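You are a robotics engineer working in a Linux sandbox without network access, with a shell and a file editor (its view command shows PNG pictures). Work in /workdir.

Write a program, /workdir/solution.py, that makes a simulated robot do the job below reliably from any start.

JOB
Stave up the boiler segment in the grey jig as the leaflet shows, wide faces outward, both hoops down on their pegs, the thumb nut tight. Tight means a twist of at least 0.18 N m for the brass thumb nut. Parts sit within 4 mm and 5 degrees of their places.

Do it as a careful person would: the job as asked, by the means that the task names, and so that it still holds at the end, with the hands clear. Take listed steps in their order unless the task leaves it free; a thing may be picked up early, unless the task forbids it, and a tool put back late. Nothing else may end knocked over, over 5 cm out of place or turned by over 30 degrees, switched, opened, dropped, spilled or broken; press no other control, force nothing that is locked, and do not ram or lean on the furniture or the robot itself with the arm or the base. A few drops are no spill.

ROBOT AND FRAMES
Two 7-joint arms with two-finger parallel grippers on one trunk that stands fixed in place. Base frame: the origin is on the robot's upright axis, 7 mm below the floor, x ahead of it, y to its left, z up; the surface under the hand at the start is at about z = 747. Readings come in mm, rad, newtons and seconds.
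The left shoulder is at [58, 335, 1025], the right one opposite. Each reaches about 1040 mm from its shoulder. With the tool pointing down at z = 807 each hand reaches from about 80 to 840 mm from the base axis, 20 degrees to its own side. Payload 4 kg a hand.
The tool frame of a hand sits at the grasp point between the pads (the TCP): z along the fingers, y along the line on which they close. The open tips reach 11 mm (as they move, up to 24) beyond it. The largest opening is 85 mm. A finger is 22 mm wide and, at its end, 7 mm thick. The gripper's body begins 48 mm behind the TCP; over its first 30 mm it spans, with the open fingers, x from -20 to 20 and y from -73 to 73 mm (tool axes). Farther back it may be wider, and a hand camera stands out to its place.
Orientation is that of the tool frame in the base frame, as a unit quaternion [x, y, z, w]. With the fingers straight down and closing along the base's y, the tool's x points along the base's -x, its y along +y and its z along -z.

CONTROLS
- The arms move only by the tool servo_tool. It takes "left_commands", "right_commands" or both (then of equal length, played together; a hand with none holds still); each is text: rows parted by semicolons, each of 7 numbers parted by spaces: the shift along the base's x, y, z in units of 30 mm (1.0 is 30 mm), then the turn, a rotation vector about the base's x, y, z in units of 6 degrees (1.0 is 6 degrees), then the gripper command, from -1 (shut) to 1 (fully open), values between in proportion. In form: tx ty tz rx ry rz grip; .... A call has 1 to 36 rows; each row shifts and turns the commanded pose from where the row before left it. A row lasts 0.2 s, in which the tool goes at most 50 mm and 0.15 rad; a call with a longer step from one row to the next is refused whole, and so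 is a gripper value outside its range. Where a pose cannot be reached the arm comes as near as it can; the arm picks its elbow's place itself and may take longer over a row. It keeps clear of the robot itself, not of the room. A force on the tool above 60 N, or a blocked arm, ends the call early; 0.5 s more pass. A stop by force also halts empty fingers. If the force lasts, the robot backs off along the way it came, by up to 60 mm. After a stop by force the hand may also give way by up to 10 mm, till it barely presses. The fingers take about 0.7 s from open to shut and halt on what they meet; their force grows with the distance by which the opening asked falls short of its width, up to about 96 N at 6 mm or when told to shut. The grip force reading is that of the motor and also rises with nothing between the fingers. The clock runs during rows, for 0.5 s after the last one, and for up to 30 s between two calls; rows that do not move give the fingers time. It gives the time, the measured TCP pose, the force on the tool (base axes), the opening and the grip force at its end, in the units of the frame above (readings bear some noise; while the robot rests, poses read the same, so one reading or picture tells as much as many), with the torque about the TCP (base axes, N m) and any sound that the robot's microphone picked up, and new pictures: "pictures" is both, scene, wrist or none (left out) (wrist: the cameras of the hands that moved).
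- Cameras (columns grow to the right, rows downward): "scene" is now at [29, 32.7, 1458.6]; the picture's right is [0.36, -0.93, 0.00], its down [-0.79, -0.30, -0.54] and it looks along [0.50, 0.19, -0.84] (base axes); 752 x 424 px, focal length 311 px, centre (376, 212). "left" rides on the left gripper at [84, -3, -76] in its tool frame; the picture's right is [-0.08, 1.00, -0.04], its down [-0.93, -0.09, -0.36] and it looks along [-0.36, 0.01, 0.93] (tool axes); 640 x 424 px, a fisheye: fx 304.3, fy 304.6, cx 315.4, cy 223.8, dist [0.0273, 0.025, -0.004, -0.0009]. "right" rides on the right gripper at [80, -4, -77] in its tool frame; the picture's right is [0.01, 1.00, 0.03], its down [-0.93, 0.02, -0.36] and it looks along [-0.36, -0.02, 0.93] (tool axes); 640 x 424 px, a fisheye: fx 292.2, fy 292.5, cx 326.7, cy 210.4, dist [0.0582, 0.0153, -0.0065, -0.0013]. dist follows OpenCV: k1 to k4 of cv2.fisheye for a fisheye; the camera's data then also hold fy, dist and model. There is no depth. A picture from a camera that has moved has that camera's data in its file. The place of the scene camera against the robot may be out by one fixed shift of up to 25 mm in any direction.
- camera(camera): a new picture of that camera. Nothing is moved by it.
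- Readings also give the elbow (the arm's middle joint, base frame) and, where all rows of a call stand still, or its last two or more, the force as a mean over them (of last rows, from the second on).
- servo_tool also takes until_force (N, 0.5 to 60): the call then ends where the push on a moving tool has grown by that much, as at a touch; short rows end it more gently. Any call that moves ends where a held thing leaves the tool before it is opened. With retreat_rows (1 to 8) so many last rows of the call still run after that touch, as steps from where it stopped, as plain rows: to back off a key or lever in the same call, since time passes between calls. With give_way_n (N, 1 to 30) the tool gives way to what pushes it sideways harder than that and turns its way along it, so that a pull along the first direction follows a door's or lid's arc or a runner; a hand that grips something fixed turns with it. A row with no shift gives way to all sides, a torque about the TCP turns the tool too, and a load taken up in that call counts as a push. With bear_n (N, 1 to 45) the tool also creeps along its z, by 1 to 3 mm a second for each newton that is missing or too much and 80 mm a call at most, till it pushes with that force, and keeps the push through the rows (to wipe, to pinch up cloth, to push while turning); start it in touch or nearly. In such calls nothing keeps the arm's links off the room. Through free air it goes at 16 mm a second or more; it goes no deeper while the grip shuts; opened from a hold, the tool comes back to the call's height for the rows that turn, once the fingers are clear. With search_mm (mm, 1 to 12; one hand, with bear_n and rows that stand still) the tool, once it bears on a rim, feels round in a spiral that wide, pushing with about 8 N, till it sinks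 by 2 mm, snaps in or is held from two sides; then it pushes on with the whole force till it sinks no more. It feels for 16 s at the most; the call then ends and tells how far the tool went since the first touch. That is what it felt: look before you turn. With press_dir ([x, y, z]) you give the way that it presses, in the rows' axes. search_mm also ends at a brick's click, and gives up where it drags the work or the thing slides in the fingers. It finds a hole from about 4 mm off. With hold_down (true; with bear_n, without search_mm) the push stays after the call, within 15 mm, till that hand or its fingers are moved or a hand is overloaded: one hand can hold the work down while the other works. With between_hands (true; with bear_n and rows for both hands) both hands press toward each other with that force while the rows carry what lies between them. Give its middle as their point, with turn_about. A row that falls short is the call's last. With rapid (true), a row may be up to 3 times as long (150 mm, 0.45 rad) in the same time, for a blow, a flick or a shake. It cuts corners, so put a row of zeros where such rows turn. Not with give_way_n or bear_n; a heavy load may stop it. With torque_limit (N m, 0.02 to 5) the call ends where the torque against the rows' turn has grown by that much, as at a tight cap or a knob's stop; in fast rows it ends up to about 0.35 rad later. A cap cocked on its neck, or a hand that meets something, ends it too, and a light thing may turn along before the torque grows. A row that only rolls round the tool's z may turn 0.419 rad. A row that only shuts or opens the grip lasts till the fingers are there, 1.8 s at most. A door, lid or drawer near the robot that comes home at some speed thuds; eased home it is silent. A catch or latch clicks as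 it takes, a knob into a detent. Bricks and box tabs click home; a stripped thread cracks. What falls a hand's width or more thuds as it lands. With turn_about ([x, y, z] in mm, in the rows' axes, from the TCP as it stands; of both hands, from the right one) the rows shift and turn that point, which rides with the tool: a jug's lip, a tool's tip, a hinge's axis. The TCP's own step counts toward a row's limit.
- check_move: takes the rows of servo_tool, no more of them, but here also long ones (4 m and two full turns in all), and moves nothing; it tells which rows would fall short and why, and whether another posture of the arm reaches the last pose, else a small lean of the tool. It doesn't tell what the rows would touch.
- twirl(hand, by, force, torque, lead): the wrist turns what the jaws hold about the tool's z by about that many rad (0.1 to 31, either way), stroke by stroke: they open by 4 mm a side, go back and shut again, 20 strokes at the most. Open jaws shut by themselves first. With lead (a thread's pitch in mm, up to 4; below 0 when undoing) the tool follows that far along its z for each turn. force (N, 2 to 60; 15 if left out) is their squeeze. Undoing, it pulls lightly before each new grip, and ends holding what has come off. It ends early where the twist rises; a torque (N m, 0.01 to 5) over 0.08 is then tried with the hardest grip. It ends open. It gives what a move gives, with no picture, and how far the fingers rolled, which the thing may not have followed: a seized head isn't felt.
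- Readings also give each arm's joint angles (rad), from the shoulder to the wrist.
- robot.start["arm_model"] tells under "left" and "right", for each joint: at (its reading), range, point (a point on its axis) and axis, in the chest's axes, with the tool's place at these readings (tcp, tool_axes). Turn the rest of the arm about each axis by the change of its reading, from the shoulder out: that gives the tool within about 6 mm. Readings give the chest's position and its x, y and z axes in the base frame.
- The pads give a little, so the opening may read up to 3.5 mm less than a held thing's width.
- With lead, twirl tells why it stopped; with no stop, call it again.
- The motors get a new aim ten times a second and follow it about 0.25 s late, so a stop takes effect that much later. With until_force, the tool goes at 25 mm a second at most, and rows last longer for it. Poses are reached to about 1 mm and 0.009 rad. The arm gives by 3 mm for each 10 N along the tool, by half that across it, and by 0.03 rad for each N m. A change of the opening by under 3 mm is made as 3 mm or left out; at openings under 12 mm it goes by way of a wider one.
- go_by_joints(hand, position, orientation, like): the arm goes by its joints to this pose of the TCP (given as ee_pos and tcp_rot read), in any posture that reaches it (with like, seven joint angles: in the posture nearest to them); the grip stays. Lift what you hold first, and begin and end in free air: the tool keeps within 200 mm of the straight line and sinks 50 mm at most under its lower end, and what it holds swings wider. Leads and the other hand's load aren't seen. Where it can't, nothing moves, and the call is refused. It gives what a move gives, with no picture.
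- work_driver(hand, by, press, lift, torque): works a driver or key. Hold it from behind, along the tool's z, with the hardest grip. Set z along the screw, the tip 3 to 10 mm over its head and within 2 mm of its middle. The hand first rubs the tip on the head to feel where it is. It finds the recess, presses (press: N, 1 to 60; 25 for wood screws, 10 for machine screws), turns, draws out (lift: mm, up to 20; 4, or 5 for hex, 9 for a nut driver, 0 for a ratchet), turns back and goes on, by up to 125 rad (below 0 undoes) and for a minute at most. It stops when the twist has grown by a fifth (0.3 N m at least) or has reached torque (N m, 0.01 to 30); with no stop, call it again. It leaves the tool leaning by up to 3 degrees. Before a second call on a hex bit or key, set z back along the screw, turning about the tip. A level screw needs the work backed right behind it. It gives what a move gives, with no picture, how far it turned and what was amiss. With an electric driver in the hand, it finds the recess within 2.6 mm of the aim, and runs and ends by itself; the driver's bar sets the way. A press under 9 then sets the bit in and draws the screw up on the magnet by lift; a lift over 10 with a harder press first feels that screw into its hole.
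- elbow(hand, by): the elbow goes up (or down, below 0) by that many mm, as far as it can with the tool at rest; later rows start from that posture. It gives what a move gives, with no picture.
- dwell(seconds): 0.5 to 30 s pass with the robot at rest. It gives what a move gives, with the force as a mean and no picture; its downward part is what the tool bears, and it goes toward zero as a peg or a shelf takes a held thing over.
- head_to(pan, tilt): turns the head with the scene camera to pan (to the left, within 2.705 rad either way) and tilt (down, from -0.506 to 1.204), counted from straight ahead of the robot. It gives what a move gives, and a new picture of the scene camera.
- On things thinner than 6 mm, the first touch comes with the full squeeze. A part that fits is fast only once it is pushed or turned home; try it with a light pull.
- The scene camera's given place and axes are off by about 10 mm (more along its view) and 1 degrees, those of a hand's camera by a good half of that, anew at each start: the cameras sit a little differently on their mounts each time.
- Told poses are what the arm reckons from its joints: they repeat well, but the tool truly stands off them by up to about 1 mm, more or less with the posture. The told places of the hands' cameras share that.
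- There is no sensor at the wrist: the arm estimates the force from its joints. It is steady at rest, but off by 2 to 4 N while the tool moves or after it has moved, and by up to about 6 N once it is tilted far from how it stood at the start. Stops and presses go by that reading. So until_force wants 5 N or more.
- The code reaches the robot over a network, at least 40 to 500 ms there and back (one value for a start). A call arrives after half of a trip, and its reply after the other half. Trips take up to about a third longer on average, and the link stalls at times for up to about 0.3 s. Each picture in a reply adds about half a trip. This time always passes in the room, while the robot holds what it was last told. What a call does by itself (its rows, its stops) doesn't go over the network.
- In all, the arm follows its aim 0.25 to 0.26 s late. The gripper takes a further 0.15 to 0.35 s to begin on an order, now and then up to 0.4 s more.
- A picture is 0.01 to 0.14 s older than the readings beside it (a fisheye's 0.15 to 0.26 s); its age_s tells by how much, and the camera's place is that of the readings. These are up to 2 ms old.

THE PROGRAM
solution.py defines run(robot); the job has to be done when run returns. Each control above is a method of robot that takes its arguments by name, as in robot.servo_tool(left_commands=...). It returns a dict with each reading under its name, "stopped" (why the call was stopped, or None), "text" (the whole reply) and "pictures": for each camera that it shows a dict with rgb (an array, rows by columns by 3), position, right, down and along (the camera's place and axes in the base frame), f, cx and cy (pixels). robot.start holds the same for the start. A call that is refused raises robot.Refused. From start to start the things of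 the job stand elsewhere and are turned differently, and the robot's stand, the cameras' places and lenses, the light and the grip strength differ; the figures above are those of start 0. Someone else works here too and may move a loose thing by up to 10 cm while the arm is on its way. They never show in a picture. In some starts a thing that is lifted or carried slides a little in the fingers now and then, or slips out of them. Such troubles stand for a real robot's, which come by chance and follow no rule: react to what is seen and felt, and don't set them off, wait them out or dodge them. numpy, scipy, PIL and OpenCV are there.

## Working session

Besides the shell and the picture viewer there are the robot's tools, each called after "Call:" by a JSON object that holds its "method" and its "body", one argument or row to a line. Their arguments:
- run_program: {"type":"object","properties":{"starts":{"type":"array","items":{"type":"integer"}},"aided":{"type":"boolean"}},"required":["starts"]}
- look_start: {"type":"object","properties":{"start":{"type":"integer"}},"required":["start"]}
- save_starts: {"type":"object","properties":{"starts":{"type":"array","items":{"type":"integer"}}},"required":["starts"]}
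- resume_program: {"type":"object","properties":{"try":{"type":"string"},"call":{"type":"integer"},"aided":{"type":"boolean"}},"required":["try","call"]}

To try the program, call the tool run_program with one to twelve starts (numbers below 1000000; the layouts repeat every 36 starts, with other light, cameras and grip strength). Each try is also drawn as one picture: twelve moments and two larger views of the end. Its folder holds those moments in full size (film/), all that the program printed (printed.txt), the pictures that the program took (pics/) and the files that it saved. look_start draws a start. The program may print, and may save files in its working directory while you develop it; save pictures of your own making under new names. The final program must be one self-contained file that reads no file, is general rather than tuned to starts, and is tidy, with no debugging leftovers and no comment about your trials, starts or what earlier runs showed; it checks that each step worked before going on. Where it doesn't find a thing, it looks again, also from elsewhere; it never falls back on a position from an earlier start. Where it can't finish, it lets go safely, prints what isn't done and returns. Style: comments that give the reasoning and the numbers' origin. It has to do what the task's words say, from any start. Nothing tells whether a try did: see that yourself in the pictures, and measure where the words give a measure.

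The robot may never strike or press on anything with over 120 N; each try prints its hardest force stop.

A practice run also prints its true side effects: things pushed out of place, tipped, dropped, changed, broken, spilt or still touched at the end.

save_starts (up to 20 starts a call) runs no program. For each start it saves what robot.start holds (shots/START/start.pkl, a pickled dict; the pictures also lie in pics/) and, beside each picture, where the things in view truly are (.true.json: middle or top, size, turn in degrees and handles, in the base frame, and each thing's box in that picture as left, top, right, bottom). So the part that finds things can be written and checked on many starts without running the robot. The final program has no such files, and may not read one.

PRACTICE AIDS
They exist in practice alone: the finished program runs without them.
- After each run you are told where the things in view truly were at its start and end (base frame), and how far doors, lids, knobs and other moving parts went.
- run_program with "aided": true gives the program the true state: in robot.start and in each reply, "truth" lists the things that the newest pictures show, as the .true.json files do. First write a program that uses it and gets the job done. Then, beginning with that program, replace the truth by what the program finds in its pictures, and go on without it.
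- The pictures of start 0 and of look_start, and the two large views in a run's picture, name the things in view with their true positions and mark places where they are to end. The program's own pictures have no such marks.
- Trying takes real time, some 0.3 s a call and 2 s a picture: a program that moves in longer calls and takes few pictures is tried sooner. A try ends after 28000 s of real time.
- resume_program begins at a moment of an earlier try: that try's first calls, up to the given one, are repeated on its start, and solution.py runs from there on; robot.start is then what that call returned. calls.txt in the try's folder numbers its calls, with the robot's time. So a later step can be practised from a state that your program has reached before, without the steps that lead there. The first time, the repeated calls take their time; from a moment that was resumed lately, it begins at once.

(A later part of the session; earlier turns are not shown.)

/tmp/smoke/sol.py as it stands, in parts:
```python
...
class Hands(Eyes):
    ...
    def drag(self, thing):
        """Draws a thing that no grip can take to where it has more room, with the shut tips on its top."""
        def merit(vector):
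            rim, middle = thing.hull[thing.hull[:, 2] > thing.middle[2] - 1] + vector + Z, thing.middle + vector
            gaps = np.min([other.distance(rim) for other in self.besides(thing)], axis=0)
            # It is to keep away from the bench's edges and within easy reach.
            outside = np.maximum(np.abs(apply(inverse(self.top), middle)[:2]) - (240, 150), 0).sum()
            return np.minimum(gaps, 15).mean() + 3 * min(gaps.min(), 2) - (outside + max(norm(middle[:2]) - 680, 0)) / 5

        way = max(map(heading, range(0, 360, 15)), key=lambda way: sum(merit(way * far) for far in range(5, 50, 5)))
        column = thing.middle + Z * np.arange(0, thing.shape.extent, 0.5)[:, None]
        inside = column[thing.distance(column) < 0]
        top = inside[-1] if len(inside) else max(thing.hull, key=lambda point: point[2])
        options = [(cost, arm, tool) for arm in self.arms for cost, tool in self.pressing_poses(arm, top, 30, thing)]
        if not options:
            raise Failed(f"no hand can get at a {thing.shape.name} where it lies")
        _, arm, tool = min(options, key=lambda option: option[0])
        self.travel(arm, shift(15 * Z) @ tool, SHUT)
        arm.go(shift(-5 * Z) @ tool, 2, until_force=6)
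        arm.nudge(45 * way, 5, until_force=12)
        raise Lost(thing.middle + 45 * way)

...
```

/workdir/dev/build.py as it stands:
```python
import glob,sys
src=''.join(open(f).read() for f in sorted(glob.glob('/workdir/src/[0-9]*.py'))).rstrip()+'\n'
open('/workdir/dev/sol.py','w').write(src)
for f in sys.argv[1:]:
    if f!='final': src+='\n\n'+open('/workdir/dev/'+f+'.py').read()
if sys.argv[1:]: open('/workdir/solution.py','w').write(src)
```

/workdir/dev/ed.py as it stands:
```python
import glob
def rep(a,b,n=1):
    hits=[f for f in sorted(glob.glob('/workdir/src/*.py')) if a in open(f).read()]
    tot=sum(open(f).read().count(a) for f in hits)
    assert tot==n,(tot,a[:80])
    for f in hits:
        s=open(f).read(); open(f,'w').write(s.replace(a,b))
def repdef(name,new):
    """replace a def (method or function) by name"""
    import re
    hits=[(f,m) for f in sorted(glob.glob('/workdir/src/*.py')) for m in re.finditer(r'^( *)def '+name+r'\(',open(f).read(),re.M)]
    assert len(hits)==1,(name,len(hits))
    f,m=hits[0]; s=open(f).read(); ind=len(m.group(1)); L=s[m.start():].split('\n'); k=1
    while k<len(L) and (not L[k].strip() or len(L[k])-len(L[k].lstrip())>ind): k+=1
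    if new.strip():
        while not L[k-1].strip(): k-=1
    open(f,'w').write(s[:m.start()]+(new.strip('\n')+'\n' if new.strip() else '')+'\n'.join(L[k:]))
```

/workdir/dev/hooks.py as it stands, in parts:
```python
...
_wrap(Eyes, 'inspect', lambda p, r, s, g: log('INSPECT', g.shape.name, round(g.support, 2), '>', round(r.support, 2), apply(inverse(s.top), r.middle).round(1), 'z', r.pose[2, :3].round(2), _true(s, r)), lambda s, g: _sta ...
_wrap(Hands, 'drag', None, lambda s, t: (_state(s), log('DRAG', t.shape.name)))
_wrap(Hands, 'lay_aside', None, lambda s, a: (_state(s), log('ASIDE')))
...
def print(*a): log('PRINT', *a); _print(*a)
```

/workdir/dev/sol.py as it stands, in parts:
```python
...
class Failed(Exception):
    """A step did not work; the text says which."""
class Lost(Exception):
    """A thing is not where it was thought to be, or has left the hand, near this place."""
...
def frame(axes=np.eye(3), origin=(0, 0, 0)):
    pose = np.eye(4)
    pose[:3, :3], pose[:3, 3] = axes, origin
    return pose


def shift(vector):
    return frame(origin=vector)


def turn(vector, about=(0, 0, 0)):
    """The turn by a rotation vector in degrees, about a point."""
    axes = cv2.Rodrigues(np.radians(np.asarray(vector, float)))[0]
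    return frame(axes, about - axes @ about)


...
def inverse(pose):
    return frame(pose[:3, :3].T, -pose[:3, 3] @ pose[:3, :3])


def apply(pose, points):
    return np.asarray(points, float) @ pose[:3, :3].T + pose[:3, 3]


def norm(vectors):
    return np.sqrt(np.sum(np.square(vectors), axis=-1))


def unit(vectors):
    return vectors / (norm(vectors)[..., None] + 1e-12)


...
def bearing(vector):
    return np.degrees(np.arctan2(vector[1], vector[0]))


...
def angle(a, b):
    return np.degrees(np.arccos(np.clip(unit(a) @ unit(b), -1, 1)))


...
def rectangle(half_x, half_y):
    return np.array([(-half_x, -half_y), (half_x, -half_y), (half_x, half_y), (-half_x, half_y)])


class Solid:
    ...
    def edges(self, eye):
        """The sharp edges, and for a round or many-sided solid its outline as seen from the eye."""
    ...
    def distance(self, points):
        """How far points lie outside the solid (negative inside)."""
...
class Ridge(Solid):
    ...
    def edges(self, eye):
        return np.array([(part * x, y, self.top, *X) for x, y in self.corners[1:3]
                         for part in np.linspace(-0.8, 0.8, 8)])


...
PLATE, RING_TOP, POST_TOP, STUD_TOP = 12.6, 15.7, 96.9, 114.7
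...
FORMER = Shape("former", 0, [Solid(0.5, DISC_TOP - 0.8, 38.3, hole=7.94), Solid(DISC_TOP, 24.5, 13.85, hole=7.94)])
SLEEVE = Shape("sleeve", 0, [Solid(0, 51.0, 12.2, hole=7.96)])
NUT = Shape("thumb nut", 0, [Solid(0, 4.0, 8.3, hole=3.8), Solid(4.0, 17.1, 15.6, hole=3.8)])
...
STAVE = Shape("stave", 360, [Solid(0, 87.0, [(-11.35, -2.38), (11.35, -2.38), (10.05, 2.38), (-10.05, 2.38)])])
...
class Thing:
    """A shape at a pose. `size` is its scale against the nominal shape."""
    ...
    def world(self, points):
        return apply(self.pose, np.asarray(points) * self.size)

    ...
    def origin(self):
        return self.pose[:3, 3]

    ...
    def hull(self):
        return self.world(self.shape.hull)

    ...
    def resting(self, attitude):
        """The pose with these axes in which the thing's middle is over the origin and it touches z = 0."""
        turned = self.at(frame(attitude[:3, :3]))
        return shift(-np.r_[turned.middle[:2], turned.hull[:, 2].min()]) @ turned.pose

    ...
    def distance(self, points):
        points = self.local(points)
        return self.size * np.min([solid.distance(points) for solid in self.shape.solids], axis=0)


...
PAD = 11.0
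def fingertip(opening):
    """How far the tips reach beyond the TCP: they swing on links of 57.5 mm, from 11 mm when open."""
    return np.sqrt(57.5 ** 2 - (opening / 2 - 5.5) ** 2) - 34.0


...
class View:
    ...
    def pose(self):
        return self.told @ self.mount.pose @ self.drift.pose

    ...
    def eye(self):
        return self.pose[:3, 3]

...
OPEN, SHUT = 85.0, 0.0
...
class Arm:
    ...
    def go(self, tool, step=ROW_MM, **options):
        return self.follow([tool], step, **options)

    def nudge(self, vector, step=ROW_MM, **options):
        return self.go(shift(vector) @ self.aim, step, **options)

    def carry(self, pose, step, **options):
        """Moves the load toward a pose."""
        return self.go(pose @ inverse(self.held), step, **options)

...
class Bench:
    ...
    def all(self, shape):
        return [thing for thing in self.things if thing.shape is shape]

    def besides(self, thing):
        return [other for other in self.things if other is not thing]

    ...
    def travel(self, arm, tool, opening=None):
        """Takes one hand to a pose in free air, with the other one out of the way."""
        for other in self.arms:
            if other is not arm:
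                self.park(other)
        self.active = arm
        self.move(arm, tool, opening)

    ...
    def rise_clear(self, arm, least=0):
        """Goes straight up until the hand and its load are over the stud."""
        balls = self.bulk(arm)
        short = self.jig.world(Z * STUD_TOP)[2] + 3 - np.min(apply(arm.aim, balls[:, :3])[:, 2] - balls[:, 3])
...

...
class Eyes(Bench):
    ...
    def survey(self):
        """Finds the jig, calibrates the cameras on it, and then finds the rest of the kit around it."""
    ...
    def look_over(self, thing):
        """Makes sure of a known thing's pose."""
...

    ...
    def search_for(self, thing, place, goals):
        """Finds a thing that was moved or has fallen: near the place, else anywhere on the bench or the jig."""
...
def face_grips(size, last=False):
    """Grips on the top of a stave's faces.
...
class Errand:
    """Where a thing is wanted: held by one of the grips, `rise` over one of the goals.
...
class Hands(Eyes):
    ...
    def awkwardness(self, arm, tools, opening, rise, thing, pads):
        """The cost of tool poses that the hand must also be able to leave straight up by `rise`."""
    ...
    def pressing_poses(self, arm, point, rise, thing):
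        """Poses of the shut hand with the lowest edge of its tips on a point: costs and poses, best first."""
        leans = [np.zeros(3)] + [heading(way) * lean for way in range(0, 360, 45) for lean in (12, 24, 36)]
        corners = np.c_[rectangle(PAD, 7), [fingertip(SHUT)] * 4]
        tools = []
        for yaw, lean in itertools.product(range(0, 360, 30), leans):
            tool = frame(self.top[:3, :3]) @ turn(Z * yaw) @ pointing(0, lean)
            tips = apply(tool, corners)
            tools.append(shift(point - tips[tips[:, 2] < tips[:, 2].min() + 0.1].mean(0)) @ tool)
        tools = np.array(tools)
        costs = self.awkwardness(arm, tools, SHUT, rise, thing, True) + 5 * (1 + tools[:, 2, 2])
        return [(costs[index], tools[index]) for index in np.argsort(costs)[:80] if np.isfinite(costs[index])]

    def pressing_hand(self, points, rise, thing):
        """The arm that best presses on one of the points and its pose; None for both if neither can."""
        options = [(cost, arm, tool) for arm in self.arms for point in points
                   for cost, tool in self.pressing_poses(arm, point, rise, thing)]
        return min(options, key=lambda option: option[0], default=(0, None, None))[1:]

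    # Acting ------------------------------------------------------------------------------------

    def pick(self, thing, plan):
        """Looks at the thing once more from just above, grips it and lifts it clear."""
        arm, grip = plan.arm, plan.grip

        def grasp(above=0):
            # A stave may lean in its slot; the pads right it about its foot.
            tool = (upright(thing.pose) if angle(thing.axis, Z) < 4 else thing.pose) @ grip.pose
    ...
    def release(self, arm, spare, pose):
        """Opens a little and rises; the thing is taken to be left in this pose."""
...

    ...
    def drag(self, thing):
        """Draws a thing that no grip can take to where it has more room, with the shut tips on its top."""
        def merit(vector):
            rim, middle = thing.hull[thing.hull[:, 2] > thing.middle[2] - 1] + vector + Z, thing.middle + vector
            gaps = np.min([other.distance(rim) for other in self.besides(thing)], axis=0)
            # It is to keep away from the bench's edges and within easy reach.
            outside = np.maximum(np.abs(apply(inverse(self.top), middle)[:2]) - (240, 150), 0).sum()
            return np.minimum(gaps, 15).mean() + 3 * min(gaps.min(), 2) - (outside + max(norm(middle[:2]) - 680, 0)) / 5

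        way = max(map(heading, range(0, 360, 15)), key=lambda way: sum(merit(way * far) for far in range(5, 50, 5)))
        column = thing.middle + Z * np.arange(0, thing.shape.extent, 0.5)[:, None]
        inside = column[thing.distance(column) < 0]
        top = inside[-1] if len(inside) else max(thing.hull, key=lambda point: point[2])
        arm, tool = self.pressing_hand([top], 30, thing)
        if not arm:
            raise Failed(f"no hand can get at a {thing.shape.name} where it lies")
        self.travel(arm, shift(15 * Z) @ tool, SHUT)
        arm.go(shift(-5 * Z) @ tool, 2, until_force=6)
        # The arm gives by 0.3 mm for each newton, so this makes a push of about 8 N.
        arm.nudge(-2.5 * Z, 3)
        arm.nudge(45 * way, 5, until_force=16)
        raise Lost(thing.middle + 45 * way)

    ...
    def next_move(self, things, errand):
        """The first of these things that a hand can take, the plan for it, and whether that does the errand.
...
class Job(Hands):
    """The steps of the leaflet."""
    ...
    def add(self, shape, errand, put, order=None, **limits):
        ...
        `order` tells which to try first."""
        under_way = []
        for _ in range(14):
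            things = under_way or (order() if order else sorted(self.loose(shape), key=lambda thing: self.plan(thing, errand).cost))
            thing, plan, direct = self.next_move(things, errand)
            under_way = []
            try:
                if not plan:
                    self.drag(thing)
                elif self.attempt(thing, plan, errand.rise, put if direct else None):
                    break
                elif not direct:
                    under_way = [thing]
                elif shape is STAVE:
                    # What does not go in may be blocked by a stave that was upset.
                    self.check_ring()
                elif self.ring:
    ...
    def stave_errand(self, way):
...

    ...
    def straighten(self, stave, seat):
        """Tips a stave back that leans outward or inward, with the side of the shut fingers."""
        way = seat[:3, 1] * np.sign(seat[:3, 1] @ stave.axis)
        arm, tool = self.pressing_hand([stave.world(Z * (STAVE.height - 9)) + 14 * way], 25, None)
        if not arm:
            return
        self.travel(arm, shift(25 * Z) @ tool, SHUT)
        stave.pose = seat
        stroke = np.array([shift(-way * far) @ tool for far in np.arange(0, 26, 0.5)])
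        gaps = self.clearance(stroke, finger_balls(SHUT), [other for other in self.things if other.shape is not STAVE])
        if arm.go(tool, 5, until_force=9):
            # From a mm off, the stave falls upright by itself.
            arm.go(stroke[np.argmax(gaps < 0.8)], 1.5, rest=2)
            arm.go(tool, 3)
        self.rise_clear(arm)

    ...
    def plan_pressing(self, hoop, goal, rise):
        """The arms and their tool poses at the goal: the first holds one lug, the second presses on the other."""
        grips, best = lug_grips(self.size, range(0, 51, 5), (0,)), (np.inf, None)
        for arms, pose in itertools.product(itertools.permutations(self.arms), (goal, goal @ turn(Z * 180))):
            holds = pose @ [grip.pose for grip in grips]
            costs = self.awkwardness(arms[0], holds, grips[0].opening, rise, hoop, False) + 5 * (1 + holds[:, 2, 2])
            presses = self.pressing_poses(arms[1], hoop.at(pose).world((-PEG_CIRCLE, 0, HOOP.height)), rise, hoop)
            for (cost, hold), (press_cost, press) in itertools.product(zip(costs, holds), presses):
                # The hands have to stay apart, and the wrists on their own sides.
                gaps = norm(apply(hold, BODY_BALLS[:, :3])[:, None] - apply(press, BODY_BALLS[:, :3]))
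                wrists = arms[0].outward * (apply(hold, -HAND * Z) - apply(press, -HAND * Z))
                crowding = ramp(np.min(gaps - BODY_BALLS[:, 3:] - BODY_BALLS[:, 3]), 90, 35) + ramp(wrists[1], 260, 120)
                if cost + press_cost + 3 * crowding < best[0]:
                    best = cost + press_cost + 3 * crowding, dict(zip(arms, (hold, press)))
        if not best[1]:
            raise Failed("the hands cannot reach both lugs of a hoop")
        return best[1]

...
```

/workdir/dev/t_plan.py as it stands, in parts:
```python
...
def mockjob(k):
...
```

View /tmp/a.png

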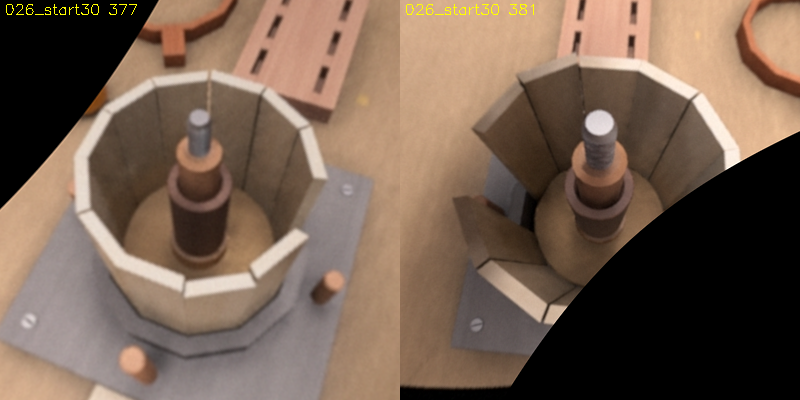

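```bash
cd /workdir/dev; cat > /tmp/t.py <<'EOF'
from ed import *
rep('''        arm.nudge(45 * way, 5, until_force=12)
''','''        # The arm gives by 0.3 mm for each newton, so this makes a push of about 8 N.
        arm.nudge(-2.5 * Z, 3)
        arm.nudge(45 * way, 5, until_force=16)
''')
EOF
python3 - < /tmp/t.py
cat > exp3.py <<'EOF'
def lay(job, stave, spot, yaw, lean):
    goal = job.top @ shift((*spot, 0)) @ turn(Z * yaw)
    plan = job.plan(stave, Errand(face_grips(job.size), [goal], 30)); arm = plan.arm
    job.pick(stave, plan)
    job.travel(arm, shift(20 * Z) @ goal @ inverse(arm.held))
    arm.carry(shift(2 * Z) @ goal @ turn(X * lean), 5)
    job.release(arm, 30, goal @ shift(Z * 2.4) @ turn(X * np.copysign(90, lean)))
    try: job.look_over(stave)
    except Lost as l: job.search_for(stave, l.place, [goal])
def _run0(robot):
    job = Job(robot); job.survey()
    staves = sorted(job.all(STAVE), key=lambda s: norm(s.origin[:2]))
    for stave, spot, yaw, lean in ((staves[0], (-93 * job.size, 22), 0, 15), (staves[1], (100 * job.size, 40), 0, 15)):
        try: lay(job, stave, spot, yaw, lean)
        except Lost as l: job.search_for(stave, l.place, [stave.pose])
        errand = job.stave_errand(240)
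        for _ in range(4):
            thing, plan, direct = job.next_move([stave], errand)
            print('at', apply(inverse(job.top), stave.middle).round(1), stave.pose[2, :3].round(2), bool(plan))
            if plan: break
            try: job.drag(stave)
            except Lost as l:
                job.rise_clear(job.active); job.search_for(stave, l.place, errand.goals)
EOF
python3 build.py hooks exp3
```

```text
(no output)
```

Call:
{"method": "run_program", "body": {
  "starts": [30,21],
  "aided": true
}}

```text
start 30: the program ran to its end; ended at 566 s after 187 calls; force stops 0; side effects: none; picture: runs/027_start30/film.png
truly, at the start (base frame, mm): bossed former middle [425.0, 31.0, 757.0], turned -27.0 degrees; bossed former middle [367.0, -62.0, 757.0], turned -50.0 degrees; long spacer sleeve middle [509.0, 138.0, 771.0], turned 85.0 degrees; bevelled stave middle [756.0, 204.0, 794.0], turned -133.0 degrees; bevelled stave middle [732.0, 178.0, 794.0], turned -133.0 degrees; bevelled stave middle [708.0, 152.0, 794.0], turned -133.0 degrees; bevelled stave middle [788.0, 175.0, 794.0], turned -133.0 degrees; bevelled stave middle [764.0, 149.0, 794.0], turned -133.0 degrees; bevelled stave middle [740.0, 123.0, 794.0], turned -133.0 degrees; bevelled stave middle [513.0, -56.0, 794.0], turned -133.0 degrees; bevelled stave middle [489.0, -82.0, 794.0], turned -133.0 degrees; bevelled stave middle [465.0, -108.0, 794.0], turned -133.0 degrees; bevelled stave middle [545.0, -85.0, 794.0], turned -133.0 degrees; bevelled stave middle [521.0, -111.0, 794.0], turned -133.0 degrees; bevelled stave middle [497.0, -137.0, 794.0], turned -133.0 degrees; clamping hoop middle [868.0, 47.0, 751.0], turned -124.0 degrees
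truly, at the end (base frame, mm): bossed former middle [425.0, 31.0, 757.0], turned -27.0 degrees; bossed former middle [367.0, -62.0, 757.0], turned -50.0 degrees; long spacer sleeve middle [509.0, 138.0, 771.0], turned 85.0 degrees; bevelled stave middle [756.0, 204.0, 794.0], turned -133.0 degrees; bevelled stave middle [732.0, 178.0, 794.0], turned -133.0 degrees; bevelled stave middle [708.0, 152.0, 794.0], turned -133.0 degrees; bevelled stave middle [788.0, 175.0, 794.0], turned -133.0 degrees; bevelled stave middle [764.0, 149.0, 794.0], turned -133.0 degrees; bevelled stave middle [740.0, 123.0, 794.0], turned -133.0 degrees; bevelled stave middle [513.0, -56.0, 794.0], turned -133.0 degrees; bevelled stave middle [489.0, -82.0, 794.0], turned -133.0 degrees; bevelled stave middle [677.0, 118.0, 747.0], turned -133.0 degrees; bevelled stave middle [545.0, -85.0, 794.0], turned -133.0 degrees; bevelled stave middle [521.0, -111.0, 794.0], turned -133.0 degrees; bevelled stave middle [497.0, -137.0, 794.0], turned -133.0 degrees; clamping hoop middle [868.0, 47.0, 751.0], turned -124.0 degrees
at [-95.7 -30.8   2.7] [-0.02  1.    0.  ] False
at [-95.7 -30.9   2.7] [-0.01  1.    0.  ] False
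at [-95.7 -30.9   2.7] [-0.02  1.    0.  ] False
at [-95.7 -31.    2.7] [-0.02  1.    0.  ] False
at [178.3 -31.3  49.1] [ 0.02 -0.01  1.  ] True

start 21: the program ran to its end; ended at 420 s after 147 calls; force stops 0; side effects: none; picture: runs/027_start21/film.png
truly, at the start (base frame, mm): bossed former middle [295.0, 215.0, 756.0], turned -108.0 degrees; bossed former middle [319.0, -220.0, 756.0], turned -126.0 degrees; long spacer sleeve middle [325.0, -105.0, 769.0], turned -113.0 degrees; bevelled stave middle [422.0, 211.0, 791.0], turned -95.0 degrees; bevelled stave middle [420.0, 177.0, 791.0], turned -95.0 degrees; bevelled stave middle [417.0, 144.0, 791.0], turned -95.0 degrees; bevelled stave middle [464.0, 207.0, 791.0], turned -95.0 degrees; bevelled stave middle [461.0, 174.0, 791.0], turned -95.0 degrees; bevelled stave middle [458.0, 140.0, 791.0], turned -95.0 degrees; bevelled stave middle [392.0, -144.0, 791.0], turned -95.0 degrees; bevelled stave middle [389.0, -177.0, 791.0], turned -95.0 degrees; bevelled stave middle [386.0, -211.0, 791.0], turned -95.0 degrees; bevelled stave middle [433.0, -147.0, 791.0], turned -95.0 degrees; bevelled stave middle [430.0, -181.0, 791.0], turned -95.0 degrees; bevelled stave middle [427.0, -215.0, 791.0], turned -95.0 degrees; clamping hoop middle [545.0, 150.0, 750.0], turned -87.0 degrees
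truly, at the end (base frame, mm): bossed former middle [295.0, 215.0, 756.0], turned -108.0 degrees; bossed former middle [319.0, -220.0, 756.0], turned -126.0 degrees; long spacer sleeve middle [325.0, -105.0, 769.0], turned -113.0 degrees; bevelled stave middle [422.0, 211.0, 791.0], turned -95.0 degrees; bevelled stave middle [420.0, 177.0, 791.0], turned -95.0 degrees; bevelled stave middle [417.0, 144.0, 791.0], turned -95.0 degrees; bevelled stave middle [464.0, 207.0, 791.0], turned -95.0 degrees; bevelled stave middle [461.0, 174.0, 791.0], turned -95.0 degrees; bevelled stave middle [458.0, 140.0, 791.0], turned -95.0 degrees; bevelled stave middle [390.0, 103.0, 746.0], turned -95.0 degrees; bevelled stave middle [472.0, -112.0, 746.0], turned -96.0 degrees; bevelled stave middle [386.0, -211.0, 791.0], turned -95.0 degrees; bevelled stave middle [433.0, -147.0, 791.0], turned -95.0 degrees; bevelled stave middle [430.0, -181.0, 791.0], turned -95.0 degrees; bevelled stave middle [427.0, -215.0, 791.0], turned -95.0 degrees; clamping hoop middle [545.0, 150.0, 750.0], turned -87.0 degrees
at [-93.5 -10.5   2.4] [0.01 1.   0.  ] False
at [-101.   -53.9    2.6] [0.01 1.   0.  ] True
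at [99.4 13.1  2.5] [0.02 1.   0.  ] False
at [105.3  46.4   2.5] [0.02 1.   0.  ] True
```

```bash
cd /workdir; for s in 30 21; do grep 'drag\|DRAG\|LOST\|FOUND\|SURVEY\|SLIP\|left the' runs/027_start$s/log.txt | sed 's/ j \[[^]]*\]//' | cut -c1-170; echo; done; cd dev; cat > /tmp/t.py <<'EOF'
import pickle, numpy as np
from sol import *
np.set_printoptions(suppress=True, precision=1, linewidth=200)
import re
for s in (30,21):
    d='/workdir/runs/027_start%d/'%s
    M=pickle.load(open(d+'meta.pkl','rb')); S=pickle.load(open(d+'states.pkl','rb'))
    st=S[max(S)]; jig=[t for t in st['things'] if t[0]=='jig'][0]
    top=shift(jig[1][:3,3]-Z*PLATE*jig[2])@turn(Z*bearing(jig[1][:3,0]))
    for l in open(d+'log.txt'):
        if '/drag' in l and l[0]=='#':
            n=int(l.split()[0][1:]); side='left' if l.split()[2]=='l' else 'right'; m=M[n]
            tool=inverse(top)@frame(Rotation.from_quat(m[side+'_tcp_rot']).as_matrix(), np.array(m[side+'_ee_pos']))
            c=apply(tool,np.c_[rectangle(PAD,7),[fingertip(0)]*4])
            print(s,n,'z',tool[:3,2].round(2).tolist(),'corners',c.round(1).tolist())
EOF
python3 - < /tmp/t.py
```

```text
SURVEY size 1.045 [633.65  27.35 756.91] [('jig', 0.83, 0.0, 0.0), ('rack', 0.72, -177.0, -10.0), ('rack', 0.71, 177.0, -10.0), ('form', 0.78, 139.0, -155.0), ('form', 0.
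DRAG stave
#54 161.4 l servo drag/travel [677.9, 118.3, 788.9] F [1.5, 1.3, -1.3] w 0.0 48.7
#55 164.2 l servo _run0/drag [677.9, 118.0, 775.4] F [1.2, 0.8, -0.6] w 0.0 48.8 stopped in row 10 (left hand): touch
#56 165.1 l servo _run0/drag [678.1, 117.9, 775.3] F [-0.3, 1.3, 3.9] w 0.0 50.6
#57 167.8 l servo _run0/drag [647.2, 148.1, 775.2] F [2.7, -3.5, 3.8] w 0.0 50.7
LOST stave [-97. -76.   3.]
FOUND 0.71 [-95.7 -30.9   2.7] axes z [-0.01  1.    0.  ]
DRAG stave
#80 244.6 l servo drag/travel [676.0, 119.1, 789.2] F [0.9, -0.3, 1.6] w 0.0 44.2
#81 247.7 l servo _run0/drag [676.0, 119.0, 775.3] F [1.4, -1.0, 0.7] w 0.0 44.3 stopped in row 11 (left hand): touch
#82 248.6 l servo _run0/drag [676.1, 119.0, 775.2] F [0.4, -0.4, 4.5] w 0.0 50.9
#83 251.3 l servo _run0/drag [645.4, 149.4, 775.2] F [1.5, -0.2, 3.3] w 0.0 51.1
LOST stave [-97. -76.   3.]
FOUND 0.7 [-95.7 -30.9   2.7] axes z [-0.02  1.    0.  ]
DRAG stave
#106 329.3 l servo drag/travel [675.4, 118.1, 789.5] F [0.7, 0.8, 0.6] w 0.0 48.7
#107 332.4 l servo _run0/drag [677.0, 118.8, 775.3] F [1.0, 1.0, 0.3] w 0.0 49.0 stopped in row 11 (left hand): touch
#108 333.4 l servo _run0/drag [677.2, 118.5, 775.2] F [0.1, 1.2, 3.8] w 0.0 51.0
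#109 336.1 l servo _run0/drag [655.2, 155.2, 775.3] F [2.8, -2.2, 2.6] w 0.0 48.8
LOST stave [-109.  -74.    3.]
FOUND 0.68 [-95.7 -31.    2.7] axes z [-0.02  1.    0.  ]
DRAG stave
#132 415.1 l servo drag/travel [675.5, 119.1, 789.6] F [0.5, 0.1, 1.2] w 0.0 48.1
#133 417.9 l servo _run0/drag [676.4, 119.2, 775.3] F [2.0, 0.5, 1.7] w 0.0 50.2 stopped in row 11 (left hand): touch
#134 418.9 l servo _run0/drag [676.5, 119.1, 775.2] F [1.6, 0.7, 4.3] w 0.0 51.0
#135 421.6 l servo _run0/drag [646.1, 149.2, 775.4] F [3.4, -1.2, 3.6] w 0.0 50.7
LOST stave [-97. -76.   3.]
FOUND 0.66 [-95.7 -31.    2.6] axes z [0. 1. 0.]
#164 504.5 l servo lay/travel [490.7, -79.2, 878.2] F [-0.5, 0.3, -1.9] w 0.0 48.5 stopped in row 1 (left hand): the held thing left the tool; the commanded pose is now t
LOST stave [178. -32.  82.]
FOUND 0.5 [178.3 -31.3  49.1] axes z [ 0.02 -0.01  1.  ]

SURVEY size 0.993 [434.58  -2.72 755.84] [('jig', 0.89, 0.0, 0.0), ('rack', 0.78, 178.0, -10.0), ('rack', 0.75, -178.0, -10.0), ('form', 0.85, 226.0, -97.0), ('form', 0.8
DRAG stave
#54 159.7 r servo drag/travel [434.6, 98.8, 788.3] F [0.4, 1.3, 0.3] w 0.0 76.3
#55 162.7 r servo _run0/drag [435.7, 99.3, 773.6] F [0.3, 0.4, 1.3] w 0.0 76.8 stopped in row 11 (right hand): touch
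#56 163.5 r servo _run0/drag [436.0, 99.5, 773.4] F [1.0, -0.1, 4.7] w 0.0 76.7
#57 165.9 r servo _run0/drag [396.0, 110.2, 773.3] F [3.6, -1.1, 4.7] w 0.0 76.8
LOST stave [-101.  -55.    2.]
FOUND 0.67 [-101.   -53.9    2.6] axes z [0.01 1.   0.  ]
LOST stave [99. -3.  2.]
FOUND 0.73 [99.4 13.1  2.5] axes z [0.02 1.   0.  ]
DRAG stave
#120 342.3 l servo drag/travel [439.3, -101.7, 786.7] F [-0.9, 0.1, -0.6] w 0.0 76.0
#121 344.8 l servo _run0/drag [439.5, -102.2, 772.2] F [1.0, -0.1, 1.9] w 0.0 76.0 stopped in row 10 (left hand): touch
#122 345.6 l servo _run0/drag [439.8, -102.5, 772.2] F [0.6, -0.7, 3.9] w 0.0 85.5
#123 348.2 l servo _run0/drag [472.6, -111.0, 772.4] F [-1.9, 2.2, 3.8] w 0.0 85.3 stopped in row 9 (left hand): touch
LOST stave [107.  57.   2.]
FOUND 0.7 [105.3  46.4   2.5] axes z [0.02 1.   0.  ]

30 55 z [-0.2, 0.35, -0.91] corners [[-102.2, -33.5, 5.9], [-112.2, -16.0, 14.9], [-100.1, -9.1, 14.9], [-90.0, -26.5, 6.0]]
30 56 z [-0.2, 0.35, -0.91] corners [[-102.3, -33.3, 5.9], [-112.4, -15.9, 14.8], [-100.2, -8.9, 14.8], [-90.2, -26.3, 5.8]]
30 57 z [-0.2, 0.36, -0.91] corners [[-103.3, -76.3, 5.7], [-113.3, -58.9, 14.8], [-101.2, -51.9, 14.8], [-91.2, -69.3, 5.8]]
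30 81 z [-0.2, 0.35, -0.91] corners [[-101.7, -35.6, 5.9], [-111.7, -18.1, 14.8], [-99.6, -11.2, 14.8], [-89.6, -28.6, 5.8]]
30 82 z [-0.21, 0.35, -0.91] corners [[-101.8, -35.4, 5.8], [-111.8, -18.1, 14.8], [-99.7, -11.1, 14.7], [-89.7, -28.4, 5.7]]
30 83 z [-0.2, 0.36, -0.91] corners [[-103.1, -78.5, 5.7], [-113.1, -61.1, 14.8], [-100.9, -54.1, 14.9], [-91.0, -71.5, 5.8]]
30 107 z [-0.21, 0.35, -0.91] corners [[-102.3, -34.7, 5.9], [-112.4, -17.3, 14.9], [-100.3, -10.3, 14.8], [-90.2, -27.6, 5.8]]
30 108 z [-0.21, 0.35, -0.91] corners [[-102.2, -34.3, 5.8], [-112.3, -17.0, 14.8], [-100.2, -9.9, 14.7], [-90.1, -27.3, 5.7]]
30 109 z [-0.21, 0.36, -0.91] corners [[-114.0, -75.2, 5.8], [-124.1, -57.9, 15.0], [-112.0, -50.9, 15.0], [-101.9, -68.2, 5.9]]
30 133 z [-0.21, 0.35, -0.91] corners [[-102.2, -35.4, 5.9], [-112.2, -18.0, 14.8], [-100.0, -11.0, 14.8], [-90.0, -28.5, 5.8]]
30 134 z [-0.21, 0.35, -0.91] corners [[-102.2, -35.3, 5.8], [-112.1, -17.8, 14.7], [-100.0, -10.9, 14.7], [-90.0, -28.3, 5.7]]
30 135 z [-0.21, 0.36, -0.91] corners [[-103.4, -77.8, 5.9], [-113.5, -60.5, 15.0], [-101.4, -53.5, 15.1], [-91.3, -70.8, 6.0]]
21 55 z [-0.15, 0.14, -0.98] corners [[-94.4, -11.3, 4.9], [-116.2, -11.6, 8.2], [-116.1, 2.3, 10.2], [-94.3, 2.6, 6.9]]
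21 56 z [-0.15, 0.14, -0.98] corners [[-94.7, -10.9, 4.7], [-116.4, -11.2, 8.0], [-116.3, 2.7, 10.0], [-94.5, 2.9, 6.7]]
21 57 z [-0.14, 0.15, -0.98] corners [[-101.7, -51.5, 4.6], [-123.5, -51.7, 7.8], [-123.3, -37.9, 9.9], [-101.5, -37.7, 6.7]]
21 121 z [0.0, -0.0, -1.0] corners [[85.7, 14.1, 5.6], [104.8, 25.1, 5.6], [111.8, 13.0, 5.7], [92.7, 2.0, 5.6]]
21 122 z [0.0, -0.0, -1.0] corners [[86.0, 14.5, 5.6], [105.1, 25.5, 5.7], [112.1, 13.3, 5.7], [93.0, 2.3, 5.6]]
21 123 z [0.01, 0.0, -1.0] corners [[91.7, 48.1, 5.7], [110.9, 58.9, 5.9], [117.8, 46.7, 5.9], [98.6, 35.9, 5.7]]
```

```bash
cd /workdir/dev; cat > /tmp/t.py <<'EOF'
from ed import *
repdef('drag','''
    def shove(self, thing):
        """Pushes a thing that no grip can take to where it has more room, with the shut tips."""
        cost, arm, tool, stroke = min(self.shoves(thing), key=lambda option: option[0])
        if not np.isfinite(cost):
            raise Failed(f"no hand can get at a {thing.shape.name} where it lies")
        self.shunned.append(tool)
        self.travel(arm, shift(15 * Z) @ tool, SHUT)
        arm.go(shift(-4 * Z) @ tool, 2, until_force=6)
        arm.nudge(stroke * Z, 3)
        arm.nudge(stroke * (1, 1, 0), 5, until_force=14)
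        raise Lost(thing.middle + stroke)
''')
rep('''    # Acting -----''','''    def roominess(self, thing, vector):
        """How much room a thing would have after a shift, less what it strays toward the bench's edges."""
        rim, middle = thing.hull[thing.hull[:, 2] > thing.middle[2] - 1] + vector + Z, thing.middle + vector
        gaps = np.min([other.distance(rim) for other in self.besides(thing)], axis=0)
        astray = np.maximum(np.r_[np.abs(apply(inverse(self.top), middle)[:2]), norm(middle[:2])] - (240, 150, 680), 0)
        return np.minimum(gaps, 15).mean() + 3 * min(gaps.min(), 2) - astray.sum() / 5

    def shoves(self, thing):
        """Ways to shift a thing by 45 mm: the cost, the arm, the pose in which its tips touch down, and their stroke.

        They push from behind. Pressing on its top takes no room, but they may slip there."""
        column = thing.middle + Z * np.arange(0, thing.shape.extent, 0.5)[:, None]
        inside = column[thing.distance(column) < 0]
        top = inside[-1] if len(inside) else max(thing.hull, key=lambda point: point[2])
        for way in map(heading, range(0, 360, 15)):
            room = np.mean([self.roominess(thing, way * far) for far in range(5, 50, 5)])
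            line = thing.middle - way * np.arange(110)[:, None]
            behind = np.r_[line[thing.distance(line) < 15][-1, :2], thing.hull[:, 2].min()]
            for arm, (point, stroke, under) in itertools.product(
                    self.arms, ((behind, 60 * way + Z / 2, None), (top, 45 * way - 3 * Z, thing))):
                costs, tools = self.pressing_poses(arm, point, 30, under)
                for part in (0.5, 1):
                    costs += self.awkwardness(arm, shift(stroke * (part, part, 0)) @ tools, SHUT, 30, thing, True) / 2
                # Tips that trail behind the wrist would ride up on the thing.
                costs += 8 if under else 20 * np.maximum(-tools[:, :3, 2] @ way, 0)
                yield costs.min() - room, arm, tools[costs.argmin()], stroke

    # Acting -----''')
rep('''        return [(costs[index], tools[index]) for index in np.argsort(costs)[:80] if np.isfinite(costs[index])]
''','''        best = np.argsort(costs)[:80]
        return costs[best], tools[best]
''')
rep('''"""Poses of the shut hand with the lowest edge of its tips on a point: costs and poses, best first."""''','''"""The costs and poses of the shut hand with the lowest edge of its tips on a point, best first."""''')
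repdef('pressing_hand','')
rep('''        arm, tool = self.pressing_hand([stave.world(Z * (STAVE.height - 9)) + 14 * way], 25, None)
        if not arm:
            return
''','''        point = stave.world(Z * (STAVE.height - 9)) + 14 * way
        cost, tool, arm = min(((costs[0], tools[0], arm) for arm in self.arms
                               for costs, tools in [self.pressing_poses(arm, point, 25, None)]),
                              key=lambda option: option[0])
        if not np.isfinite(cost):
            return
''')
rep("itertools.product(zip(costs, holds), presses)","itertools.product(zip(costs, holds), zip(*presses))")
rep("self.drag(thing)","self.shove(thing)")
EOF
python3 - < /tmp/t.py; sed -i "s/_wrap(Hands, 'drag'/_wrap(Hands, 'shove'/" hooks.py; sed -i 's/job.drag/job.shove/' exp3.py; python3 build.py hooks exp3; cat mock.py t_plan.py | head -70
```

```text
from sol import *
import pickle
np.set_printoptions(suppress=True,precision=2,linewidth=200)
class Mock:
    class Refused(Exception): pass
    def __init__(s,k):
        s.start=pickle.load(open(f'/workdir/shots/{k}/start.pkl','rb')); s.r=dict(s.start); s.rows=0; s.trace=[]
    def servo_tool(s,**k):
        for h in ('left','right'):
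            if h+'_commands' in k:
                for row in k[h+'_commands'].split(';'):
                    v=np.array(row.split(),float); assert abs(v[6])<=1 and norm(v[:3])*30<=50 and np.radians(norm(v[3:6])*6)<=.15
                    s.r[h+'_ee_pos']=np.array(s.r[h+'_ee_pos'])+v[:3]*30
                    s.r[h+'_tcp_rot']=(Rotation.from_rotvec(v[3:6]*6,degrees=True)*Rotation.from_quat(s.r[h+'_tcp_rot'])).as_quat()
                    s.r[h+'_gripper_width']=(v[6]+1)*42.5; s.rows+=1
                    s.trace.append((h,frame(Rotation.from_quat(s.r[h+'_tcp_rot']).as_matrix(),s.r[h+'_ee_pos'])))
        return dict(s.r)
    def go_by_joints(s,hand,position,orientation,like):
        s.r[hand+'_ee_pos']=position; s.r[hand+'_tcp_rot']=orientation; return dict(s.r)
    def camera(s,camera): return dict(s.r)
if __name__=='__main__':
    for k in range(0,36,1):
        m=Mock(k)
        try: run(m)
        except Failed as e: print(k,e)
        print(k,m.rows,end='; ')
from off import *
import sol,os
from lib import truth
def layout(k):
    f=f'/tmp/lay{k}.pkl'
    if os.path.exists(f): return pickle.load(open(f,'rb'))
    b=Bench(Mock(k)); t=truth(k); st=[x for x in t if 'stave' in x['name']]; c=np.mean([x['centre'] for x in st],0); s=st[0]['size'][2]/87; T=c[2]-47.4*s
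    b.jig=Thing(JIG,shift((c[0],c[1],T+12.6*s))@turn(Z*st[0]['yaw'])@shift(Y*9.7),s); b.things=[b.jig]; vs=[]
    for a in b.arms:
        j=b.lock_on(a.first_view)
        if j: v=a.first_view; v.drift.pose=inverse(v.told)@b.jig.pose@inverse(j.pose)@v.told; vs.append(v)
    out=[('jig',b.jig.pose)]+[('rack',b.top@shift((x,-9.7,0))) for x in (178,-178)]
    for x in t:
        for n in ('former','sleeve','stave','stick'):
            if n in x['name']: out.append((n,shift((*x['centre'][:2],T+3.9*s*(n=='stave')))@turn(Z*x['yaw'])))
    sp=EdgeSpace(vs,b.top,(440,310),3)
    h=[shift((*x['centre'][:2],T))@turn(Z*x['yaw']) for x in t if 'hoop' in x['name']]
    for g in sp.search(Thing(HOOP,np.eye(4),s),[turn(Z*a) for a in range(0,180,10)],6):
        if len(h)<2 and all(norm(g.origin-p[:3,3])>50 for p in h+[o[1] for o in out if o[0]!='stave']): h.append(g.pose)
    out+=[('hoop',p) for p in h]
    out+=[('nut',g.pose) for g in sp.search(Thing(NUT,np.eye(4),s),[np.eye(4)],12) if all(norm(g.origin-o[1][:3,3])>30 for o in out) and abs(apply(inverse(b.top),g.origin)[1])<200 and apply(inverse(b.top),g.origin)[0]>-340][:1]
    pickle.dump((s,out),open(f,'wb')); return s,out
SH=dict(jig=JIG,rack=RACK,former=FORMER,sleeve=SLEEVE,stave=STAVE,stick=STICK,hoop=HOOP,nut=NUT)
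def mockjob(k):
    m=Mock(k); m.twirl=lambda **k:dict(m.r,stopped='torque asked'); j=Job(m); s,out=layout(k); j.things=[Thing(SH[n],p,s) for n,p in out]; j.jig=j.things[0]; j.txt=[]
    j.confirm=lambda *a:True; j.check_ring=lambda:0; j.look_over=lambda t:0; j.measure_load=lambda a:None
    for a in j.arms: a.view=lambda:None; a.check_load=lambda:None
    p0=j.pick; s0=m.servo_tool; m.w={}
    def pick(t,p):
        j.txt.append('%s%s%d%s'%(t.shape.name[:2],p.arm.side[0].upper(),round(angle(-Z,(t.pose@p.grip.pose)[:3,2])),'*'*int(norm(p.goal[:2,3]-j.jig.origin[:2])>60))+('(%.0f)'%p.cost if p.cost>4 else '')); m.w[p.arm.side]=p.grip.width; p0(t,p)
    def servo(**k):
        s0(**k)
        for h in m.w: m.r[h+'_gripper_width']=max(m.r[h+'_gripper_width'],m.w[h])
        return dict(m.r)
    def lower(arm,goal,*a,**k): arm.carry(goal,5); return 0
    j.pick=pick; m.servo_tool=servo; j.lower=lower
    return m,j
if __name__=='__main__':
  for k in eval(sys.argv[1]):
    m,j=mockjob(k); t0=time.time()
    try:
        for f in (j.add_lower_former,j.add_sleeve,j.add_staves,j.add_upper_former,lambda:j.add_hoop(SHORT_PEG,90),lambda:j.add_hoop(TALL_PEG,0),j.add_nut): f()
    except Failed as e: j.txt.append(str(e))
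    print(k,' '.join(j.txt).replace('st',''),m.rows,round(time.time()-t0),flush=True)
```

```bash
cd /workdir/dev; cat > /tmp/t.py <<'EOF'
import sys,time
from t_plan import *
for k in (30,21,4,24):
    for shape,att,xy in ((STAVE,turn(X*90),(-93,-22)),(STAVE,turn(X*90),(105,0)),(STAVE,turn(Z*90)@turn(X*90),(0,92)),(STAVE,turn(Z*90)@turn(X*90),(-178,38)),(SLEEVE,turn(X*90),(-95,0)),(NUT,turn(X*180),(100,0)),(FORMER,turn(X*180),(-110,-110))):
        m,j=mockjob(k); j.things=[t for t in j.things if t.shape is not STAVE and t.shape is not shape and t.shape is not SLEEVE]
        t=Thing(shape,np.eye(4),j.size); t.pose=j.top@shift((*xy,0))@t.resting(att); j.things.append(t)
        t0=time.time(); c,arm,tool,st=min(j.shoves(t),key=lambda o:o[0])
        print(k,shape.name,xy,round(c,1),arm.side,(inverse(j.top)[:3,:3]@st).round(),'tilt',round(angle(-Z,tool[:3,2])),'lead',round(tool[:3,2]@unit(st*(1,1,0)),2),round(time.time()-t0,1))
EOF
python3 - < /tmp/t.py
```

```text
30 stave (-93, -22) -10.3 left [ -2. -60.   0.] tilt 12 lead -0.14 3.6
30 stave (105, 0) -17.2 left [ 2. 60.  0.] tilt 0 lead 0.0 5.0
30 stave (0, 92) -4.1 right [13. 43. -3.] tilt 12 lead 0.14 3.7
30 stave (-178, 38) 9.4 left [58. 13.  0.] tilt 12 lead -0.11 2.8
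30 sleeve (-95, 0) -11.6 left [ -2. -60.   0.] tilt 12 lead -0.14 3.6
30 thumb nut (100, 0) -18.9 left [ 2. 60.  0.] tilt 0 lead 0.0 5.0
30 former (-110, -110) -19.9 left [-18. -57.   0.] tilt 12 lead 0.01 4.0
21 stave (-93, -22) -17.6 right [-5. 60.  0.] tilt 12 lead 0.02 5.2
21 stave (105, 0) -19.8 left [-5. 60.  0.] tilt 12 lead 0.02 5.3
21 stave (0, 92) -17.2 left [-59.  10.   0.] tilt 12 lead -0.02 5.1
21 stave (-178, 38) -1.3 left [-60.  -5.   0.] tilt 12 lead 0.02 4.6
21 sleeve (-95, 0) -18.5 right [-5. 60.  0.] tilt 0 lead 0.0 5.2
21 thumb nut (100, 0) -20.0 left [-5. 60.  0.] tilt 0 lead 0.0 4.8
21 former (-110, -110) -20.1 right [-56. -21.   0.] tilt 12 lead 0.02 4.2
4 stave (-93, -22) -16.1 right [-5. 60.  0.] tilt 12 lead -0.04 4.4
4 stave (105, 0) -17.9 left [-5. 60.  0.] tilt 24 lead 0.23 4.4
4 stave (0, 92) -15.3 right [60.  5.  0.] tilt 12 lead 0.07 3.8
4 stave (-178, 38) -7.2 left [60.  5.  0.] tilt 24 lead 0.04 3.3
4 sleeve (-95, 0) -17.0 right [-5. 60.  0.] tilt 0 lead 0.0 4.3
4 thumb nut (100, 0) -17.1 left [-5. 60.  0.] tilt 12 lead 0.21 4.7
4 former (-110, -110) -20.1 right [-56. -21.   0.] tilt 12 lead 0.02 4.5
24 stave (-93, -22) -4.0 left [-9. 59.  0.] tilt 12 lead 0.17 3.7
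24 stave (105, 0) -17.5 left [-9. 59.  0.] tilt 12 lead 0.03 5.1
24 stave (0, 92) -7.7 left [59.  9.  0.] tilt 12 lead -0.02 3.8
24 stave (-178, 38) 37.2 left [45. -5. -3.] tilt 36 lead -0.58 2.9
24 sleeve (-95, 0) -6.0 left [ -6. -60.   0.] tilt 12 lead -0.13 3.6
24 thumb nut (100, 0) -19.0 left [ 6. 60.  0.] tilt 0 lead 0.0 4.9
24 former (-110, -110) -19.9 left [ 38. -47.   0.] tilt 12 lead 0.02 3.7
```

Call:
{"method": "run_program", "body": {
  "starts": [30,21],
  "aided": true
}}

```text
start 30: the program ran to its end; ended at 376 s after 126 calls; force stops 0; side effects: none; picture: runs/028_start30/film.png
truly, at the start (base frame, mm): bossed former middle [425.0, 31.0, 757.0], turned -27.0 degrees; bossed former middle [367.0, -62.0, 757.0], turned -50.0 degrees; long spacer sleeve middle [509.0, 138.0, 771.0], turned 85.0 degrees; bevelled stave middle [756.0, 204.0, 794.0], turned -133.0 degrees; bevelled stave middle [732.0, 178.0, 794.0], turned -133.0 degrees; bevelled stave middle [708.0, 152.0, 794.0], turned -133.0 degrees; bevelled stave middle [788.0, 175.0, 794.0], turned -133.0 degrees; bevelled stave middle [764.0, 149.0, 794.0], turned -133.0 degrees; bevelled stave middle [740.0, 123.0, 794.0], turned -133.0 degrees; bevelled stave middle [513.0, -56.0, 794.0], turned -133.0 degrees; bevelled stave middle [489.0, -82.0, 794.0], turned -133.0 degrees; bevelled stave middle [465.0, -108.0, 794.0], turned -133.0 degrees; bevelled stave middle [545.0, -85.0, 794.0], turned -133.0 degrees; bevelled stave middle [521.0, -111.0, 794.0], turned -133.0 degrees; bevelled stave middle [497.0, -137.0, 794.0], turned -133.0 degrees; clamping hoop middle [868.0, 47.0, 751.0], turned -124.0 degrees
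truly, at the end (base frame, mm): bossed former middle [425.0, 31.0, 757.0], turned -27.0 degrees; bossed former middle [367.0, -62.0, 757.0], turned -50.0 degrees; long spacer sleeve middle [509.0, 138.0, 771.0], turned 85.0 degrees; bevelled stave middle [756.0, 204.0, 794.0], turned -133.0 degrees; bevelled stave middle [732.0, 178.0, 794.0], turned -133.0 degrees; bevelled stave middle [708.0, 152.0, 794.0], turned -133.0 degrees; bevelled stave middle [788.0, 175.0, 794.0], turned -133.0 degrees; bevelled stave middle [764.0, 149.0, 794.0], turned -133.0 degrees; bevelled stave middle [740.0, 123.0, 794.0], turned -133.0 degrees; bevelled stave middle [513.0, -56.0, 794.0], turned -133.0 degrees; bevelled stave middle [588.0, -76.0, 747.0], turned -132.0 degrees; bevelled stave middle [643.0, 150.0, 747.0], turned -132.0 degrees; bevelled stave middle [545.0, -85.0, 794.0], turned -133.0 degrees; bevelled stave middle [521.0, -111.0, 794.0], turned -133.0 degrees; bevelled stave middle [497.0, -137.0, 794.0], turned -133.0 degrees; clamping hoop middle [868.0, 47.0, 751.0], turned -124.0 degrees
at [-96.2 -30.6   2.7] [-0.01  1.    0.  ] False
at [-95.9 -77.2   2.6] [-0.01  1.    0.  ] True
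at [104.3 -12.2   2.5] [-0.03  1.    0.  ] False
at [105.7  37.1   2.6] [0.09 1.   0.  ] True

start 21: the program ran to its end; ended at 496 s after 167 calls; force stops 0; side effects: none; picture: runs/028_start21/film.png
truly, at the start (base frame, mm): bossed former middle [295.0, 215.0, 756.0], turned -108.0 degrees; bossed former middle [319.0, -220.0, 756.0], turned -126.0 degrees; long spacer sleeve middle [325.0, -105.0, 769.0], turned -113.0 degrees; bevelled stave middle [422.0, 211.0, 791.0], turned -95.0 degrees; bevelled stave middle [420.0, 177.0, 791.0], turned -95.0 degrees; bevelled stave middle [417.0, 144.0, 791.0], turned -95.0 degrees; bevelled stave middle [464.0, 207.0, 791.0], turned -95.0 degrees; bevelled stave middle [461.0, 174.0, 791.0], turned -95.0 degrees; bevelled stave middle [458.0, 140.0, 791.0], turned -95.0 degrees; bevelled stave middle [392.0, -144.0, 791.0], turned -95.0 degrees; bevelled stave middle [389.0, -177.0, 791.0], turned -95.0 degrees; bevelled stave middle [386.0, -211.0, 791.0], turned -95.0 degrees; bevelled stave middle [433.0, -147.0, 791.0], turned -95.0 degrees; bevelled stave middle [430.0, -181.0, 791.0], turned -95.0 degrees; bevelled stave middle [427.0, -215.0, 791.0], turned -95.0 degrees; clamping hoop middle [545.0, 150.0, 750.0], turned -87.0 degrees
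truly, at the end (base frame, mm): bossed former middle [295.0, 215.0, 756.0], turned -108.0 degrees; bossed former middle [319.0, -220.0, 756.0], turned -126.0 degrees; long spacer sleeve middle [325.0, -105.0, 769.0], turned -113.0 degrees; bevelled stave middle [422.0, 211.0, 791.0], turned -95.0 degrees; bevelled stave middle [420.0, 177.0, 791.0], turned -95.0 degrees; bevelled stave middle [417.0, 144.0, 791.0], turned -95.0 degrees; bevelled stave middle [464.0, 207.0, 791.0], turned -95.0 degrees; bevelled stave middle [461.0, 174.0, 791.0], turned -95.0 degrees; bevelled stave middle [458.0, 140.0, 791.0], turned -95.0 degrees; bevelled stave middle [383.0, 99.0, 746.0], turned -96.0 degrees; bevelled stave middle [395.0, -101.0, 746.0], turned -95.0 degrees; bevelled stave middle [386.0, -211.0, 791.0], turned -95.0 degrees; bevelled stave middle [433.0, -147.0, 791.0], turned -95.0 degrees; bevelled stave middle [430.0, -181.0, 791.0], turned -95.0 degrees; bevelled stave middle [427.0, -215.0, 791.0], turned -95.0 degrees; clamping hoop middle [593.0, 94.0, 750.0], turned -87.0 degrees
at [-90.8  -4.5   2.3] [0.01 1.   0.  ] False
at [-96.7 -60.7   2.5] [-0.02  1.    0.  ] True
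at [98.3 20.9  2.4] [0.01 1.   0.  ] False
at [100.6 -31.    2.3] [0.01 1.   0.  ] True
```

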